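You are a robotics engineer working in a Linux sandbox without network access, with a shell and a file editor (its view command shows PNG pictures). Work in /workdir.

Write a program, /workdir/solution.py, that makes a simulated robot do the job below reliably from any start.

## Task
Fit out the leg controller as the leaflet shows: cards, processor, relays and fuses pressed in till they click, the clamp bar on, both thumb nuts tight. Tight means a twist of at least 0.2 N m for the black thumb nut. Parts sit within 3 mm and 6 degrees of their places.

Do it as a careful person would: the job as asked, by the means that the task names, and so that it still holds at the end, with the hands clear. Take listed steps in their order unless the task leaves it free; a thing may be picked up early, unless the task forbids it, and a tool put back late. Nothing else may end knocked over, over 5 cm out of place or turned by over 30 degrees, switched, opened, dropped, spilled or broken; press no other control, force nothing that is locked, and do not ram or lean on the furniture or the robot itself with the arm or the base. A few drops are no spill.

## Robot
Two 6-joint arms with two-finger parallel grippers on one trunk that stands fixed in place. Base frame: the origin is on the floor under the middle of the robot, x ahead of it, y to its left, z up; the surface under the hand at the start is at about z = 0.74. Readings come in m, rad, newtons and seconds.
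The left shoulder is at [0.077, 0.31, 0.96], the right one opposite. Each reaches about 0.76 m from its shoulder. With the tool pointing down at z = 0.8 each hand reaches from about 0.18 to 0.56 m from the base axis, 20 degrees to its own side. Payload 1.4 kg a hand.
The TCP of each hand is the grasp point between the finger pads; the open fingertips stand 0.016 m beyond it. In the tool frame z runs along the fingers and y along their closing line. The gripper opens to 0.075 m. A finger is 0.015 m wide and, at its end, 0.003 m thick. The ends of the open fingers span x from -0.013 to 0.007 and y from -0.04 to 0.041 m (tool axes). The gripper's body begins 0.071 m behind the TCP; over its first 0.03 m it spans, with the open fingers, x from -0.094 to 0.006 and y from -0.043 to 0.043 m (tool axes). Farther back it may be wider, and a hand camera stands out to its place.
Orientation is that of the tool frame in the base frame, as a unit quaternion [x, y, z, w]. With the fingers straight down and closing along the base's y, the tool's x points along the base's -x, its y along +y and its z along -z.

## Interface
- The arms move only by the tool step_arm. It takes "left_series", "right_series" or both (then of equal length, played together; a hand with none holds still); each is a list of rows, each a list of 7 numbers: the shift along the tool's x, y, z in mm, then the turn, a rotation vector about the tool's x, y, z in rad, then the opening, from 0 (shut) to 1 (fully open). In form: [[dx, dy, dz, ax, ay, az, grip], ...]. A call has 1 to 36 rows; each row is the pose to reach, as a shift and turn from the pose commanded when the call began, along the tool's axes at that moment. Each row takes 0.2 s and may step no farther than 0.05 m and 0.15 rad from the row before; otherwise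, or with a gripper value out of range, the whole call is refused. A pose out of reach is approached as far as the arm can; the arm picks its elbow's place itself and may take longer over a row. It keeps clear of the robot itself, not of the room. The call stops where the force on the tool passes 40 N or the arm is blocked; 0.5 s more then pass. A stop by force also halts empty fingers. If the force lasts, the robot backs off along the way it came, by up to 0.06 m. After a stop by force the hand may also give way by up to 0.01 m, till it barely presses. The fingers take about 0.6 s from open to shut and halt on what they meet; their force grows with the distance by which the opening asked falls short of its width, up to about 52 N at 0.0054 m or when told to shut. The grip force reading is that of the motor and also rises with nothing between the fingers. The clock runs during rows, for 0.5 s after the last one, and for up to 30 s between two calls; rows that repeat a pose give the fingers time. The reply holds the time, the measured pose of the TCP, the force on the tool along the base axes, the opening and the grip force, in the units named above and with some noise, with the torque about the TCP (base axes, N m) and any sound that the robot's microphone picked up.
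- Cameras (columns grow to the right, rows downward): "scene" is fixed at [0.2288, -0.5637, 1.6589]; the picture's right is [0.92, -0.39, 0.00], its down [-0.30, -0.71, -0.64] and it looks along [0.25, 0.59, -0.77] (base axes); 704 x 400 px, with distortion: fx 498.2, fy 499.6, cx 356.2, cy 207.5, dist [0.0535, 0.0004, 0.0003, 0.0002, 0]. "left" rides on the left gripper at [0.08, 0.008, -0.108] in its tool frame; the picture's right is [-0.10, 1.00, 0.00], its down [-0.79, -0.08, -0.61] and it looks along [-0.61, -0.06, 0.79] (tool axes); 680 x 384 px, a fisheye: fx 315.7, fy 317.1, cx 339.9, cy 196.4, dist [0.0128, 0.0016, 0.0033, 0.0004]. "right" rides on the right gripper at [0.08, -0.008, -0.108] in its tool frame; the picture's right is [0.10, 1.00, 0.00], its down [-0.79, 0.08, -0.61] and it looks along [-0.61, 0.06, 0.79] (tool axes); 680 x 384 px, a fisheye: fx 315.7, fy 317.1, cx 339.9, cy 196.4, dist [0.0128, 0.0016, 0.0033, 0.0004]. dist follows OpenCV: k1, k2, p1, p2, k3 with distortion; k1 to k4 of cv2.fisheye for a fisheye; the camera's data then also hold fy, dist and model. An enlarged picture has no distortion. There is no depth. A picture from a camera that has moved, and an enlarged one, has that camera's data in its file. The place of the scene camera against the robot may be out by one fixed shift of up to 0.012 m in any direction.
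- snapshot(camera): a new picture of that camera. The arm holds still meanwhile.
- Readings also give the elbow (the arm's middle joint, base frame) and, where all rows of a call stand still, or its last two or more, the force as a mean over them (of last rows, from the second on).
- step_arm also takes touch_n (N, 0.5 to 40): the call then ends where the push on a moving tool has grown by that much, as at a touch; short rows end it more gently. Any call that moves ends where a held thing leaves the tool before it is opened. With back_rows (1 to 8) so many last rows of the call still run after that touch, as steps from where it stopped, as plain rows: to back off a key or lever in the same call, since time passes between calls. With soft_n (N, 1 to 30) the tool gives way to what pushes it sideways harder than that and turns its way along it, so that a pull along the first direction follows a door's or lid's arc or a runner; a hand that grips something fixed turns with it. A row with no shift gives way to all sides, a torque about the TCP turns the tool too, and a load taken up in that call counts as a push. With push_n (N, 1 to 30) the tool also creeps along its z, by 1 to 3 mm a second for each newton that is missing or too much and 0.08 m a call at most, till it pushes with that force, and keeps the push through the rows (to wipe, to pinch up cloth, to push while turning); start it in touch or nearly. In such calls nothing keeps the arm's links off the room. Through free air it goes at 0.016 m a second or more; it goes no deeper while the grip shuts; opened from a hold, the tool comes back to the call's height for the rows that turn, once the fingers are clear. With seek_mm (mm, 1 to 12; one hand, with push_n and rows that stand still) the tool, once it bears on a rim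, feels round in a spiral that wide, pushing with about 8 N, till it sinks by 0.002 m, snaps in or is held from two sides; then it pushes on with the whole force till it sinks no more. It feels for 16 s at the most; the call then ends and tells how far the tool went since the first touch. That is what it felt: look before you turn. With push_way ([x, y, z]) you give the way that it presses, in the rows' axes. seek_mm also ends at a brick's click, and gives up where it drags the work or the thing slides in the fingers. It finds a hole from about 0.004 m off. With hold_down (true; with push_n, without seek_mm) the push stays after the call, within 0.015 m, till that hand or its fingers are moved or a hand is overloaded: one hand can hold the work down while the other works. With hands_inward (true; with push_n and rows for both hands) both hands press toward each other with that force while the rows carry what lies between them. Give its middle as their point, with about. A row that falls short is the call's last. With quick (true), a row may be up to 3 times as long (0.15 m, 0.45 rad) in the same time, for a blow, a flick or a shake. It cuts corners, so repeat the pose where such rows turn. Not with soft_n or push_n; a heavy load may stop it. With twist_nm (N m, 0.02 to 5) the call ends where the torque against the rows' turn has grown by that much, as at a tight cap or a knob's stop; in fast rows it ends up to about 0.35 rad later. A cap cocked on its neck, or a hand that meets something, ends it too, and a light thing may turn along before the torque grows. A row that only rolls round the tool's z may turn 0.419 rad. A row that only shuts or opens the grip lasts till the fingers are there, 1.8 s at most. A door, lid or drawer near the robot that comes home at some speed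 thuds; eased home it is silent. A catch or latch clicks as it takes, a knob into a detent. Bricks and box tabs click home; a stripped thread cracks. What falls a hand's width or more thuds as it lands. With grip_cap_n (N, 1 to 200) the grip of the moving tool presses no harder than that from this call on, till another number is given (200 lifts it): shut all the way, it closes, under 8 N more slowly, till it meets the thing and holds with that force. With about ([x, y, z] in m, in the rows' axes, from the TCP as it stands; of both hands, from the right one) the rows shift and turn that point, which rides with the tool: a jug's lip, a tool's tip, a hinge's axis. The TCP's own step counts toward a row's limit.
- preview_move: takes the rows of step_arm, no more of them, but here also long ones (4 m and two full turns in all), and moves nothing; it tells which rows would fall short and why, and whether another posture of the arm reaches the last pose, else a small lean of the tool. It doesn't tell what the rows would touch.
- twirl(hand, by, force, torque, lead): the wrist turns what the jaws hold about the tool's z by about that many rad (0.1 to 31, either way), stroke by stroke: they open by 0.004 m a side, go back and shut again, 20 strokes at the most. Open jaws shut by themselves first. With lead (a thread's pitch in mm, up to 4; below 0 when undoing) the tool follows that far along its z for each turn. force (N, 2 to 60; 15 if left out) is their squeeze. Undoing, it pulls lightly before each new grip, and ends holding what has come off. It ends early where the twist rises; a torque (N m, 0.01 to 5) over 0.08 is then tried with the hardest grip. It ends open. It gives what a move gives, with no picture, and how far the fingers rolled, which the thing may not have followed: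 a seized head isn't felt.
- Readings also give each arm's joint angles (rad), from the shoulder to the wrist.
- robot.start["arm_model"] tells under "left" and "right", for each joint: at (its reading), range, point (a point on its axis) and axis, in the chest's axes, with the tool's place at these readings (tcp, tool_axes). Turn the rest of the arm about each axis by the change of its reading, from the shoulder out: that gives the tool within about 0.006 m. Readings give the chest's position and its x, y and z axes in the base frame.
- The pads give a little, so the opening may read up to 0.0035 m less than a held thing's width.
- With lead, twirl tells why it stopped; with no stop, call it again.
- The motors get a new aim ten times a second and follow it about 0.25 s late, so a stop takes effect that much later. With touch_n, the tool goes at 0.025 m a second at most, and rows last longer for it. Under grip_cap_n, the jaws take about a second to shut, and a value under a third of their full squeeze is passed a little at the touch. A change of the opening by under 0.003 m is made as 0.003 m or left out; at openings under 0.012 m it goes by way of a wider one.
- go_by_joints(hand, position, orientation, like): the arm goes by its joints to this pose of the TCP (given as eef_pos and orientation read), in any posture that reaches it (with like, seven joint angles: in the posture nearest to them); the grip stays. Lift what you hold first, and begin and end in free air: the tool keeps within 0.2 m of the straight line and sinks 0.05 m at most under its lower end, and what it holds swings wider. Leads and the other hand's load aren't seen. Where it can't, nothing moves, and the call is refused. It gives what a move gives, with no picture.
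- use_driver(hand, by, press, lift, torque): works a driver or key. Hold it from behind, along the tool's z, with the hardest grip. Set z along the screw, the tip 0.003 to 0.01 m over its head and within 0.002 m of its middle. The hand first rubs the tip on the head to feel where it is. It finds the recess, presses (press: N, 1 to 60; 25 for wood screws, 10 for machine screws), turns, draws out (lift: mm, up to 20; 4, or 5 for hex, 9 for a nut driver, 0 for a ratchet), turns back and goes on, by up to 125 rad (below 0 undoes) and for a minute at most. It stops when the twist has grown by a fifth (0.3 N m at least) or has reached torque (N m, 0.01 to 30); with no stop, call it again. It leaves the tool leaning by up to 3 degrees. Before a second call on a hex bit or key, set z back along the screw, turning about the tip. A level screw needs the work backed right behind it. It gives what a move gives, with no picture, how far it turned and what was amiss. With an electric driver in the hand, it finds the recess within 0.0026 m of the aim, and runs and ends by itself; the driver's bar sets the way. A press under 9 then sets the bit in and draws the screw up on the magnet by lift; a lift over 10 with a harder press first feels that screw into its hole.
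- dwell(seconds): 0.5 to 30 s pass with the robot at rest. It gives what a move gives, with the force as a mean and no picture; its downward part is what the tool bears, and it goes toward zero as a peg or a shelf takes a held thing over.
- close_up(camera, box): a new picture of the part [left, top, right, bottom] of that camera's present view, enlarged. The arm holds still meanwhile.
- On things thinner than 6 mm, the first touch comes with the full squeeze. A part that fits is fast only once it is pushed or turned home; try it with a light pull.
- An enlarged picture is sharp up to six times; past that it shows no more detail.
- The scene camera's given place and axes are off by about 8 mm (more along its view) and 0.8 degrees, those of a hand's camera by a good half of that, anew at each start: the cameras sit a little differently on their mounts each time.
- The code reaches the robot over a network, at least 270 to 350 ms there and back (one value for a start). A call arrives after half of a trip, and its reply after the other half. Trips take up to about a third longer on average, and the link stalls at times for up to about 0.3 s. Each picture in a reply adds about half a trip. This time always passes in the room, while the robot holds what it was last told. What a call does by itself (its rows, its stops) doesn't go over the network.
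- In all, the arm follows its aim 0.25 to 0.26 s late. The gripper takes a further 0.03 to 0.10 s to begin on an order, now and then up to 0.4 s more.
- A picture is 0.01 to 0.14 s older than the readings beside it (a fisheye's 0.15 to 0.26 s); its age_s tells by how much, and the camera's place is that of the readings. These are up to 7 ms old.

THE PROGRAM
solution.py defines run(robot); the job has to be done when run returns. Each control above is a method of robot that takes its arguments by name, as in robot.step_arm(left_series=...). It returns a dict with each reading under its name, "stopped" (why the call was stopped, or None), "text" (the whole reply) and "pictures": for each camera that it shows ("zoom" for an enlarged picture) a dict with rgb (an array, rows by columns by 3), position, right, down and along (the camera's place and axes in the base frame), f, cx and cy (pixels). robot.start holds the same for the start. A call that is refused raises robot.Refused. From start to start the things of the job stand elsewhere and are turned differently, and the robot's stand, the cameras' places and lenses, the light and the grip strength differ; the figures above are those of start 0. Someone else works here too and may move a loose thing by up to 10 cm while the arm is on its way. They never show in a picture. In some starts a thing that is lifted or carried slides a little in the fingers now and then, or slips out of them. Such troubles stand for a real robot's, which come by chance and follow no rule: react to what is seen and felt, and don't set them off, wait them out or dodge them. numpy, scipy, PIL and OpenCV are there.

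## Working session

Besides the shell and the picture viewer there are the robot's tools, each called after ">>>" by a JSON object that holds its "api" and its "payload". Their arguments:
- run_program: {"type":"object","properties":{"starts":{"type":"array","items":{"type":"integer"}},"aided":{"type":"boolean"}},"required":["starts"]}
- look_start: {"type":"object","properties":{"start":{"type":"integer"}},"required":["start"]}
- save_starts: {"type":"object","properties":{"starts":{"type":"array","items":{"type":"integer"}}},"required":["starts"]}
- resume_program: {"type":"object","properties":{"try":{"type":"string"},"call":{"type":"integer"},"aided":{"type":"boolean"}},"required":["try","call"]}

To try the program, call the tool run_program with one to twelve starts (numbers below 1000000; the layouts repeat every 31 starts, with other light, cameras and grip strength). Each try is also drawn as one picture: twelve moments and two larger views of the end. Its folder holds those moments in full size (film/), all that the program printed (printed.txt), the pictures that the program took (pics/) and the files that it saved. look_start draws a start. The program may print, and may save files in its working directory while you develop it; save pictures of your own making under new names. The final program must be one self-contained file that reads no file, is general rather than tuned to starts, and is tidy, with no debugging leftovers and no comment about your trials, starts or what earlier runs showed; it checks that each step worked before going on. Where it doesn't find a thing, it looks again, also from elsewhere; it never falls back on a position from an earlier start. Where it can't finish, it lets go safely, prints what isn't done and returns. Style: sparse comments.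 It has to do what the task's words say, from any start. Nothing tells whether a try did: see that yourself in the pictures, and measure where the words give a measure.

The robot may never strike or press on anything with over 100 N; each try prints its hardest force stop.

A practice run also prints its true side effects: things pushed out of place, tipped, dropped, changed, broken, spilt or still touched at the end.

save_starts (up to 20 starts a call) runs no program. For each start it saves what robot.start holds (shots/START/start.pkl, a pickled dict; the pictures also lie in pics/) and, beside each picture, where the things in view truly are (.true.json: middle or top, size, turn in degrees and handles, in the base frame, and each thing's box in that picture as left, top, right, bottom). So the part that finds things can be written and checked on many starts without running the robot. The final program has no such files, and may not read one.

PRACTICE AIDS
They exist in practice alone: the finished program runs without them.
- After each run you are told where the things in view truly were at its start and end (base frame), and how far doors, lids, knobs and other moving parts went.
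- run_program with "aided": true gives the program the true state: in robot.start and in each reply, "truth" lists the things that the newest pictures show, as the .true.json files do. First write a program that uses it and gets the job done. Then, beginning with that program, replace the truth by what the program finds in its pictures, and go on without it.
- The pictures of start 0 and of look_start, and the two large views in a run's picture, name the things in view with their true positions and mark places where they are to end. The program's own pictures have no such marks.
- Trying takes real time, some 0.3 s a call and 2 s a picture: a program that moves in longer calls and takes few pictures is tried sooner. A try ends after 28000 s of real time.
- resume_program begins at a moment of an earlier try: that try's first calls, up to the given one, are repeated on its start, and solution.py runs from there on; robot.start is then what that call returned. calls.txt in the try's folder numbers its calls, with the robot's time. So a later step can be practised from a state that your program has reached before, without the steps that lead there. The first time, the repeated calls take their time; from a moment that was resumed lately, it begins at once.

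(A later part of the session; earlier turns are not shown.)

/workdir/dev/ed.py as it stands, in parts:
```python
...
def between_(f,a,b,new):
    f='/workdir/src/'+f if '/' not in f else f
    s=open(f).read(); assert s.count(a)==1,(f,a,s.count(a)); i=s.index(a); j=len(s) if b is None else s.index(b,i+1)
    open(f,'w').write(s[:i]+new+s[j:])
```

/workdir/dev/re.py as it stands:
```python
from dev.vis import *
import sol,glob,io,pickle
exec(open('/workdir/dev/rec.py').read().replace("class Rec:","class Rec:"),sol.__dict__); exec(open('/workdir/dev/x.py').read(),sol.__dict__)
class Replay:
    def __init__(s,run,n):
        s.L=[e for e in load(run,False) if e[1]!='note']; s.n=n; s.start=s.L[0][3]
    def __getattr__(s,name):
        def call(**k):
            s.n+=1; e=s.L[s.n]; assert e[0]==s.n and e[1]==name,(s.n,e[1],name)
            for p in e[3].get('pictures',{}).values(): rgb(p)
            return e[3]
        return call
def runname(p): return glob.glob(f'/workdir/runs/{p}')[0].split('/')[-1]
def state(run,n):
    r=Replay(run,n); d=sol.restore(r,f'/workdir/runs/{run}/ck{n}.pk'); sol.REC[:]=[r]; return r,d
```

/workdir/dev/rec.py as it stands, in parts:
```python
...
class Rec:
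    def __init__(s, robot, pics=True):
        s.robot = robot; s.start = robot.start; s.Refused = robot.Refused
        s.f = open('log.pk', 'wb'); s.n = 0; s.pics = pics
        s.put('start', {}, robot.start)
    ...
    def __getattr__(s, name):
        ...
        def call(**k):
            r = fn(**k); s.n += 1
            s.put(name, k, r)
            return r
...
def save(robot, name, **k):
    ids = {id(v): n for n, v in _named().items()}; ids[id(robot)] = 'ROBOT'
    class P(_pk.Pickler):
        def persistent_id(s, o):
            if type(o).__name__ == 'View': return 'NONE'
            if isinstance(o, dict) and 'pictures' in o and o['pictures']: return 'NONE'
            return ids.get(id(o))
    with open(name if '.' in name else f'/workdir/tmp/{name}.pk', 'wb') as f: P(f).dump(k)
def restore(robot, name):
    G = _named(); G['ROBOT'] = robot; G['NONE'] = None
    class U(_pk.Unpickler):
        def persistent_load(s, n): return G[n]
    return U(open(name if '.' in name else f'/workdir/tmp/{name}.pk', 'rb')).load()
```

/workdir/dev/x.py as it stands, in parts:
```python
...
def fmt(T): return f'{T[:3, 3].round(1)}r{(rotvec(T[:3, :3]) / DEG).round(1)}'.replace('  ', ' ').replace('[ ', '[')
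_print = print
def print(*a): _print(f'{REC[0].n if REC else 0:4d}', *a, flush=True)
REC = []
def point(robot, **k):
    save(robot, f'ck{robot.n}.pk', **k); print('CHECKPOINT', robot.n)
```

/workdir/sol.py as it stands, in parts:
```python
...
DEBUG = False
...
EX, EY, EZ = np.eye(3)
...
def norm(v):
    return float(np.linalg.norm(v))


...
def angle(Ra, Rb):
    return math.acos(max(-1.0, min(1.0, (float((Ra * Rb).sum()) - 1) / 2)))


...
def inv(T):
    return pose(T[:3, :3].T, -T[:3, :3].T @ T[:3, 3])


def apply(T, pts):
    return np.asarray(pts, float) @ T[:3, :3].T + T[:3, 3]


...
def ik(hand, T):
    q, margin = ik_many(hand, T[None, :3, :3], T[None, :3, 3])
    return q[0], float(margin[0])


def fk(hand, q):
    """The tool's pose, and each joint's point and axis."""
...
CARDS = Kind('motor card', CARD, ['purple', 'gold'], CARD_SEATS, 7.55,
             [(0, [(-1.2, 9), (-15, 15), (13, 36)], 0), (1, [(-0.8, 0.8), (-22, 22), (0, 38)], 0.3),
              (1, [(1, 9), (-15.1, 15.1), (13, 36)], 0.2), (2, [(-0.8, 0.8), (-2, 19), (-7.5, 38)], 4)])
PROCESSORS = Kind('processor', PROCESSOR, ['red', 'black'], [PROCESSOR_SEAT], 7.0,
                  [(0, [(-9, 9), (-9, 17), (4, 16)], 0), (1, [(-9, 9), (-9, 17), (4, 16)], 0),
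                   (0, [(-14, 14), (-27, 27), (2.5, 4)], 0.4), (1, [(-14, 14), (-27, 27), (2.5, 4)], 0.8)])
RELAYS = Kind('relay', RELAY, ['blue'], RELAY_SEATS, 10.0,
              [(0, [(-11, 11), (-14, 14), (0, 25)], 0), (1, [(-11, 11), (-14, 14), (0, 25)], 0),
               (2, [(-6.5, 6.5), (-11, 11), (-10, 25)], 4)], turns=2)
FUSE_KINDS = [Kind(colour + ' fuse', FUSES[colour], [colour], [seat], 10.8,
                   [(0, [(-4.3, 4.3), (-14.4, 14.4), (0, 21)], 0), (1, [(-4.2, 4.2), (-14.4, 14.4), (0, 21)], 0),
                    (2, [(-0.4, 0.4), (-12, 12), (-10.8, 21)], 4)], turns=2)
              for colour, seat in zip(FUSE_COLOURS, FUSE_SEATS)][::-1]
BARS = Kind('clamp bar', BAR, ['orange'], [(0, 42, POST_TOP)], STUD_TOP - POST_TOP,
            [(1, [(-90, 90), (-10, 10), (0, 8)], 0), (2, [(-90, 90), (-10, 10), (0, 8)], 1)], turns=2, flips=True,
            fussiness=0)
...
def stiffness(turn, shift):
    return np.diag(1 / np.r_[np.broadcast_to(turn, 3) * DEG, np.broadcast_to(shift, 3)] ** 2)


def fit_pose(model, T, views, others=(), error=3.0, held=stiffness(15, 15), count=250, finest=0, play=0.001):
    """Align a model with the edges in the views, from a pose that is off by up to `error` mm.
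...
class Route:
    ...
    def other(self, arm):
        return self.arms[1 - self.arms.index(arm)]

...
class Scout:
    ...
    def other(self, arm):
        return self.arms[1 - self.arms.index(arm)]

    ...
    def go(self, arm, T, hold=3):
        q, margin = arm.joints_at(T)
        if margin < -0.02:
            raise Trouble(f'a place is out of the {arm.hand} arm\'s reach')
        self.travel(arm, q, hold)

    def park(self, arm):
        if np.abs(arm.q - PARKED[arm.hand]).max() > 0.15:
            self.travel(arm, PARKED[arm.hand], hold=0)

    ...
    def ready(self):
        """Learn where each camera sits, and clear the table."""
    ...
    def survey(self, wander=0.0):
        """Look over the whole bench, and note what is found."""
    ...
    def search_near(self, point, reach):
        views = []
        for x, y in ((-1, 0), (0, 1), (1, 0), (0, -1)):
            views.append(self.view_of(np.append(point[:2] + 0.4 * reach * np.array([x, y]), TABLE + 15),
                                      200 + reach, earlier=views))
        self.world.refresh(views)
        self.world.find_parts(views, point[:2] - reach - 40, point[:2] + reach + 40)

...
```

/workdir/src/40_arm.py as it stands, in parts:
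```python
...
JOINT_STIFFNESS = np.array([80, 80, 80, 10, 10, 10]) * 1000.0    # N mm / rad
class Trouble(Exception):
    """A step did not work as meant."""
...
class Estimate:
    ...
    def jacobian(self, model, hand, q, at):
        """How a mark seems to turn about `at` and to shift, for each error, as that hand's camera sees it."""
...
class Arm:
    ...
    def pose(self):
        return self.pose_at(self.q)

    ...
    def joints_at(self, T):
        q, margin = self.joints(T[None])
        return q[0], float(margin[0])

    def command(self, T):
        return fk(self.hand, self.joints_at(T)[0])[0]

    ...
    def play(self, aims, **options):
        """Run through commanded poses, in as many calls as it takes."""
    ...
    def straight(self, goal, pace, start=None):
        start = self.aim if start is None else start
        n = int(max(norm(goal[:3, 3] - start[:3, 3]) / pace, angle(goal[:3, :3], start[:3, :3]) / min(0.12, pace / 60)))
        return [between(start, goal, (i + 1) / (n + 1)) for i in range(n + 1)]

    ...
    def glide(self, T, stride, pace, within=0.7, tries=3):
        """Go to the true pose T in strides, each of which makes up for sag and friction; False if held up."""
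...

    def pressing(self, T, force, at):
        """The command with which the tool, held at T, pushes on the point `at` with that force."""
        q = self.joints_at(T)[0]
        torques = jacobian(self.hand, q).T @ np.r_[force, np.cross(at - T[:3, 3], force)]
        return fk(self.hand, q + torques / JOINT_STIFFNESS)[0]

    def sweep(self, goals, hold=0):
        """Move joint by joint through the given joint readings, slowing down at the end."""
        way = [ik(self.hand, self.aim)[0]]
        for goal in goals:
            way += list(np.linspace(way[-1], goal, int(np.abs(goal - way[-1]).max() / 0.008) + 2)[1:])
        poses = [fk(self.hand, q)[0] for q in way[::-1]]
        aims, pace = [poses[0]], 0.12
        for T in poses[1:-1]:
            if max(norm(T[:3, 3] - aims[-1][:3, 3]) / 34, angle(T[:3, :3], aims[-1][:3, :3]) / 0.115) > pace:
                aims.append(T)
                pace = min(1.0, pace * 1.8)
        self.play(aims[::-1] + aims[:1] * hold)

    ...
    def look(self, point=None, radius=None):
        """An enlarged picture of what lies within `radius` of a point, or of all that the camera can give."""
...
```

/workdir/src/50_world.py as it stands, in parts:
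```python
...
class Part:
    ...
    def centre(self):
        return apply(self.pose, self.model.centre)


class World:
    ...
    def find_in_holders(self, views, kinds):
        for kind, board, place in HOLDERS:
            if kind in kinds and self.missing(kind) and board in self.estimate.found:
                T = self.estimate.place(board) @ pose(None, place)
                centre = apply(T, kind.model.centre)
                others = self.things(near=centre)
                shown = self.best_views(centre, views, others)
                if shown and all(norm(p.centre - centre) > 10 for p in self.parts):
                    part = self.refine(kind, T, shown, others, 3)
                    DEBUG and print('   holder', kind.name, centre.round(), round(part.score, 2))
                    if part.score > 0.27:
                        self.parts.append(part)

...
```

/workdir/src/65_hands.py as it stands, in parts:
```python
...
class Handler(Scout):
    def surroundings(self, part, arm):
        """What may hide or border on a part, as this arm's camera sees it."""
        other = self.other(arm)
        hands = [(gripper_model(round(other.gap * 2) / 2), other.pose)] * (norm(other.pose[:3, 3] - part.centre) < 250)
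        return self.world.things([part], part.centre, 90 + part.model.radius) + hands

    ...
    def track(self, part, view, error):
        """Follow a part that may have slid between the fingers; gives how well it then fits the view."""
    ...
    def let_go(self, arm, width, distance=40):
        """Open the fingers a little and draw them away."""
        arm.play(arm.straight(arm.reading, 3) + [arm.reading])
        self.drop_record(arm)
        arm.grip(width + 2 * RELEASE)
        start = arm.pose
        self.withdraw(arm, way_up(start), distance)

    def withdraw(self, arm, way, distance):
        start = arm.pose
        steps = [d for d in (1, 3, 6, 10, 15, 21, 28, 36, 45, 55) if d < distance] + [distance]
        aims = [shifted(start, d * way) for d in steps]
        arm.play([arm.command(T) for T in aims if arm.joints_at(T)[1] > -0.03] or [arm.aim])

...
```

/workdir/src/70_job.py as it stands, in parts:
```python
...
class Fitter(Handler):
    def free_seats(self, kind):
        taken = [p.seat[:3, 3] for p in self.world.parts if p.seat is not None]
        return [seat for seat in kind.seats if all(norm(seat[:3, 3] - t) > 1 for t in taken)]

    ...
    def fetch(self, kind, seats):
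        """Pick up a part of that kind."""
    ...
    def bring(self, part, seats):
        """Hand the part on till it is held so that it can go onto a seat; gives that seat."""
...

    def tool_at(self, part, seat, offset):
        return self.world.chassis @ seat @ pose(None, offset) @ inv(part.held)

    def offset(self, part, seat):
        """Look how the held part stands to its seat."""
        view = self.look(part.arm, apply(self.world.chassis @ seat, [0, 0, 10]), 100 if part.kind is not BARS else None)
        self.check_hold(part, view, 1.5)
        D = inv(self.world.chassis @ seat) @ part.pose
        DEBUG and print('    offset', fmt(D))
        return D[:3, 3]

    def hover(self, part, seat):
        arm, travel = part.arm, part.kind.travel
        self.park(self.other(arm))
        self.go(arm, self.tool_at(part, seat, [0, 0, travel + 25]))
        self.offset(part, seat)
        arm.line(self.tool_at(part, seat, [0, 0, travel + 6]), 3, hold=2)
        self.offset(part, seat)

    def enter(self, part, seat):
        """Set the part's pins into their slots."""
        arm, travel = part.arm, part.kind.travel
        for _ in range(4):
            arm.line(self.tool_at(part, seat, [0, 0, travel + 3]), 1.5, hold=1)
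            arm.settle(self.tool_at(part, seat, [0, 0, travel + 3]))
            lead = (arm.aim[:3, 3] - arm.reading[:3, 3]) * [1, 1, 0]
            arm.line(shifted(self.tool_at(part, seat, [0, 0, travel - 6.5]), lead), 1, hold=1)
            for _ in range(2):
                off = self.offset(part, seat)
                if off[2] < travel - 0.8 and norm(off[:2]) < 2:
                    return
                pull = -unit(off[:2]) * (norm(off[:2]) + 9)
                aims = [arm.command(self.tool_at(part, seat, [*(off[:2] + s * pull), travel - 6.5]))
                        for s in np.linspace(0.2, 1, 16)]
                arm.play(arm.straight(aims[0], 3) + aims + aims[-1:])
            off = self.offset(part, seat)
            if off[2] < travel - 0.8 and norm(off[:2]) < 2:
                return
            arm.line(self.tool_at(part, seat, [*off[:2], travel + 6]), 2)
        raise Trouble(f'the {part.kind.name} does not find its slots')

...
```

```bash
cd /workdir; export OMP_NUM_THREADS=1 OPENBLAS_NUM_THREADS=1; python3 - <<'E'
from dev.ed import *
between_('70_job.py','    def tool_at',None,'''    def tool_at(self, part, seat, offset):
        return self.world.chassis @ seat @ pose(None, offset) @ inv(part.held)

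    def offset(self, part, seat):
        return (inv(self.world.chassis @ seat) @ part.pose)[:3, 3]

    def watch(self, part, seat):
        """Look how the held part stands to its seat."""
        view = self.look(part.arm, apply(self.world.chassis @ seat, [0, 0, 10]), 100 if part.kind is not BARS else None)
        if self.track(part, view, 1.5) < 0.15:
            raise Trouble(f'the {part.kind.name} does not show in the fingers')
        DEBUG and print('    offset', fmt(inv(self.world.chassis @ seat) @ part.pose))
        return self.offset(part, seat)

    def hover(self, part, seat):
        self.park(self.other(part.arm))
        self.go(part.arm, self.tool_at(part, seat, [0, 0, part.kind.travel + 25]))
        self.watch(part, seat)

    def land(self, part, seat, aside):
        """Lower the part till it rests lightly on its seat's mouth; gives how far off it came down."""
        arm, top = part.arm, part.kind.travel
        arm.glide(self.tool_at(part, seat, [*aside, top + 8]), 9, 4, within=2)
        self.watch(part, seat)
        arm.glide(self.tool_at(part, seat, [*aside, top + 1.5]), 3.5, 1.5, within=0.9, tries=2)
        arm.onward(self.tool_at(part, seat, [*aside, top - 3.5]), 1.2)
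        DEBUG and print('    landed', fmt(inv(self.world.chassis @ seat) @ part.pose), aside)
        return self.offset(part, seat)[:2]

    def enter(self, part, seat):
        """Set the part's pins into their slots."""
        arm, top, aside = part.arm, part.kind.travel, np.zeros(2)
        for attempt in range(7):
            off = self.land(part, seat, aside)
            if norm(off) < 1.2:
                arm.push(self.tool_at(part, seat, [0, 0, top - 2]), 6.5, (self.world.chassis @ seat)[:3, 3])
                *off, height = self.watch(part, seat)
                if height < top - 0.7 and norm(off) < 1.5:
                    return
                arm.relax()
            aside = np.clip(aside - 0.6 * np.array(off), -2, 2)
            self.withdraw(arm, EZ, top + 18 - self.offset(part, seat)[2])
        raise Trouble(f'the {part.kind.name} does not find its slots')

    def press(self, part, seat):
        """Push harder and harder till the part clicks home."""
        arm = part.arm
        for force in (10, 13, 16, 19, 22, 26, 30):
            if arm.heard:
                break
            try:
                arm.push(self.tool_at(part, seat, [0, 0, 1]), force, (self.world.chassis @ seat)[:3, 3])
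            except Trouble as t:
                DEBUG and print(t)
            DEBUG and print('    press', force, fmt(inv(self.world.chassis @ seat) @ part.pose), arm.force, arm.heard, round(angle(arm.aim[:3, :3], arm.reading[:3, :3]), 2))

    def plug_in(self, kind, seats):
        part = next((arm.part for arm in self.arms if arm.part), None) or self.fetch(kind, seats)
        seat = self.bring(part, seats)
        arm = part.arm
        self.hover(part, seat)
        arm.heard = ''
        self.enter(part, seat)
        self.press(part, seat)
        self.let_go(arm, part.width)
        part.seat = seat
        arm.play([arm.aim] * 2)
        view = self.look(arm, part.centre, 100)
        fit = fit_pose(part.model, self.world.chassis @ seat, [view], self.surroundings(part, arm), 4, stiffness(3, 3))
        DEBUG and print('  seated', round(fit.quality, 2), fmt(inv(self.world.chassis @ seat) @ fit.T))
''')
between_('40_arm.py','    def pressing','    def sweep','''    def onward(self, T, pace):
        """Go on to the true pose T with the lead that the command has now."""
        goal = fk(self.hand, ik(self.hand, self.aim)[0] + self.joints_at(T)[0] - self.q)[0]
        self.play(self.straight(goal, pace) + [goal])

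    def pressing(self, T, force, at):
        """The command with which the tool, held at T, pushes down on the point `at` with that force."""
        q, force = self.joints_at(T)[0], -force * EZ
        torques = jacobian(self.hand, q).T @ np.r_[force, np.cross(at - T[:3, 3], force)]
        return fk(self.hand, q + torques / JOINT_STIFFNESS)[0]

    def push(self, T, force, at):
        """Press down; a force that bends the wrist too far to be kept up is given for a moment only."""
        goal = self.pressing(T, force, at)
        bend = angle(goal[:3, :3], self.command(T)[:3, :3])
        kept = self.pressing(T, force * min(1.0, 0.3 / bend), at)
        peak = self.straight(goal, 25, kept) + [goal] + self.straight(kept, 25, goal) if bend > 0.3 else [kept]
        self.play(self.straight(kept, 6))  if bend > 0.3 else None
        self.play(([] if bend > 0.3 else self.straight(kept, 6)) + peak + [kept])

    def relax(self):
        self.play(self.straight(self.reading, 8) + [self.reading])

''')
sub('65_hands.py','        arm.play(arm.straight(arm.reading, 3) + [arm.reading])\n','        arm.relax()\n')
sub('dev/rec.py','''            r = fn(**k); s.n += 1
''','''            if name == 'close_up' and s.F is not None:
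                _os.makedirs('st', exist_ok=True); save(s, f'st/{s.n}.pk', F=s.F)
            r = fn(**k); s.n += 1
''')
sub('dev/rec.py',"s.n = 0; s.pics = pics","s.n = 0; s.pics = pics; s.F = None")
sub('dev/re.py',"d=sol.restore(r,f'/workdir/runs/{run}/ck{n}.pk')","d=sol.restore(r,(glob.glob(f'/workdir/runs/{run}/ck{n}.pk')+[f'/workdir/runs/{run}/st/{n}.pk'])[0])")
sub('50_world.py',"""                    DEBUG and print('   holder', kind.name, centre.round(), round(part.score, 2))
""","""                    DEBUG and part.score > 0.1 and print('   holder', kind.name, centre.round(), round(part.score, 2))
""")
E
cat > dev/j3.py <<'E'
import traceback
def run(robot):
    robot = Rec(robot); REC.append(robot); t0 = _time.time()
    F = robot.F = Fitter(robot); F.ready(); F.survey()
    for kind in (RELAYS, FUSE_KINDS[0], PROCESSORS, FUSE_KINDS[3], CARDS):
        for attempt in range(2):
            try:
                F.plug_in(kind, F.free_seats(kind)); break
            except Lost as t:
                print('LOST', t); F.search_near(t.point, 100)
            except Exception:
                _print(traceback.format_exc()[-600:]); _print('.\n' * 1600); return
        print('time', round(_time.time() - t0), round(_time.process_time()))
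    _print('.\n' * 1600)
E
python3 build.py dev/j3.py; bash dev/both.sh | cut -c1-330
```

```text
017_start0 [-2.  2.]/-0.5 [-1.  3.]/-0.1 [-2.  3.]/-0.4  [array([713.,  24., 739.])] 
   mot:0.61/3 mot:0.57/2 mot:0.71/2 mot:0.60/2 pro:0.55/2 rel:0.76/2 rel:0.51/3 red:0.71/4 ora:0.70/3 gre:0.60/4 yel:0.55/3 cla:0.68/3 thu:0.62/3 thu:0.64/3 8.5 [0.   0.49 1.18] [1.99 0.73 1.58]
017_start14 [-6. -0.]/0.6 [-6.  1.]/-0.1 [-6.  0.]/0.2  [array([688., 121., 744.])] 
   mot:0.46/4 mot:0.45/3 mot:0.67/3 mot:0.47/2 pro:0.62/1 rel:0.76/2 rel:0.56/4 red:0.53/5 ora:0.79/3 gre:0.56/3 yel:0.53/3 cla:0.79/4 thu:0.45/6 thu:0.64/2 9.7 [0.27 1.14 0.18] [2.35 1.12 1.81]
018_start34 [-2. -0.]/-0.1 [-2. -0.]/0.5 [-2.  0.]/0.0  [array([680.,  12., 739.])] 
   mot:0.51/1 mot:0.63/1 mot:0.54/1 mot:0.56/1 pro:0.53/2 rel:0.66/0 rel:0.74/1 red:0.73/3 ora:0.61/4 gre:0.57/3 yel:0.77/2 cla:0.72/3 thu:0.65/5WRONG(11 vs 0,0) thu:0.56/3 9.9 [ 0.06 -0.1   1.58] [0.56 0.53 1.86]
018_start37 [-9. -2.]/0.2 [-8. -2.]/-0.3 [-11.  -3.]/0.1  [array([703.,  24., 744.])] 
   mot:0.51/3 mot:0.52/3 mot:0.36/3 mot:0.53/2 pro:0.53/2 rel:0.63/3 rel:0.70/4 red:0.37/3 ora:0.41/2 gre:0.33/2 yel:0.49/3 cla:0.61/5 thu:0.58/3 thu:0.58/6WRONG(16 vs 0,0) 5.9 [ 0.47 -0.57  0.72] [2.35 0.97 1.81]
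018_start39 [-2.  2.]/0.5 [-3.  3.]/0.3 [1. 3.]/0.4  [array([704.,  64., 739.])] 
   mot:0.51/2 mot:0.52/1 mot:0.45/1 mot:0.41/2 pro:0.53/1 rel:0.65/1 rel:0.65/2 red:0.72/2 ora:0.70/0 gre:0.65/1 yel:0.54/4 cla:0.52/5 thu:0.59/2 thu:0.63/3 7.3 [0.4  0.36 0.69] [0.83 0.43 1.57]
018_start43 [-1. -2.]/-0.2 [-1. -2.]/0.0 [-1. -2.]/0.0  [array([701., 188., 735.])] 
   mot:0.49/2 mot:0.56/1 mot:0.28/1 mot:0.60/2 pro:0.54/2 rel:0.73/1 rel:0.75/1 red:0.64/2 ora:0.69/3 gre:0.72/2 yel:0.69/1 cla:0.57/6 thu:0.60/1 thu:0.48/5 7.4 [ 0.37 -0.16  0.99] [1.08 0.53 1.86]
018_start46 [ 1. -7.]/0.2 [ 4. -7.]/-0.7 [ 1. -6.]/-0.3  [array([702.,   5., 740.])] 
   mot:0.44/3 mot:0.54/3 mot:0.53/2 mot:0.41/3 pro:0.63/1 rel:0.65/4 rel:0.67/4 red:0.72/4 ora:0.67/4 gre:0.43/2 yel:0.78/12 cla:0.71/4 thu:0.53/5 thu:0.69/3 7.2 [0.36 0.01 1.47] [4.32 0.53 1.03]
018_start48 [-3. -3.]/-0.5 [-3. -3.]/-0.2 [-4. -3.]/0.1  [array([682.,  52., 739.])] 
   mot:0.52/3 mot:0.56/3 mot:0.45/3 mot:0.45/2 pro:0.30/2 rel:0.70/3 rel:0.69/3 red:0.65/3 ora:0.67/4 gre:0.72/1 yel:0.63/2 cla:0.71/4 thu:0.63/2 thu:0.51/6 8.1 [ 0.13  0.8  -0.11] [2.23 0.93 1.87]
018_start50 [ 5. -2.]/-0.6 [ 9. -3.]/-0.6 [ 1. -3.]/-0.7  [array([695.,  62., 743.])] 
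   mot:0.33/1 mot:0.55/1 mot:0.55/1 mot:0.57/1 pro:0.29/8WRONG(4 vs 5,180) rel:0.61/2 rel:0.73/1 red:0.62/2 ora:0.66/3 gre:0.62/3 yel:0.25/3WRONG(87 vs 180,0) cla:0.68/3 thu:0.66/1 thu:0.59/2 7.2 [ 0.27 -0.62  1.02] [1.34 1.94 1.11]
018_start52 [-3.  1.]/0.5 [-4.  1.]/-0.2 [-3.  0.]/0.6  [array([724.,  56., 739.])] 
   mot:0.59/2 mot:0.57/2 mot:0.38/1 mot:0.62/1 pro:0.60/1 rel:0.75/2 rel:0.68/2 red:0.61/3 ora:0.74/7 gre:0.42/1 yel:0.67/4 cla:0.68/3 thu:0.63/3 thu:0.69/2 6.1 [ 0.07 -0.47  0.47] [2.18 0.56 1.81]
018_start58 [-3.  2.]/0.0 [-4.  2.]/0.6 [-2.  1.]/0.2  [array([675., -13., 739.])] 
   mot:0.49/2 mot:0.47/1 mot:0.60/1 mot:0.60/1 pro:0.40/1 rel:0.70/2 rel:0.78/2 red:0.73/3 ora:0.68/6WRONG(6 vs 180,0) gre:0.59/1 yel:0.58/2 cla:0.71/2 thu:0.61/2 thu:0.62/1 9.1 [-0.21 -0.59  0.25] [1.11 1.28 1.14]
018_start60 [4. 3.]/0.5 [3. 3.]/0.2 [5. 3.]/0.2  [array([754.,   1., 739.])] 
   mot:0.54/3 mot:0.54/2 mot:0.49/1 mot:0.37/2 pro:0.56/1 rel:0.60/1 rel:0.69/2 red:0.71/3 ora:0.53/3 gre:0.67/4 yel:0.67/4 cla:0.61/3 thu:0.44/4 thu:0.65/2 8.2 [ 0.63 -0.29  0.79] [1.89 0.31 1.58]
```

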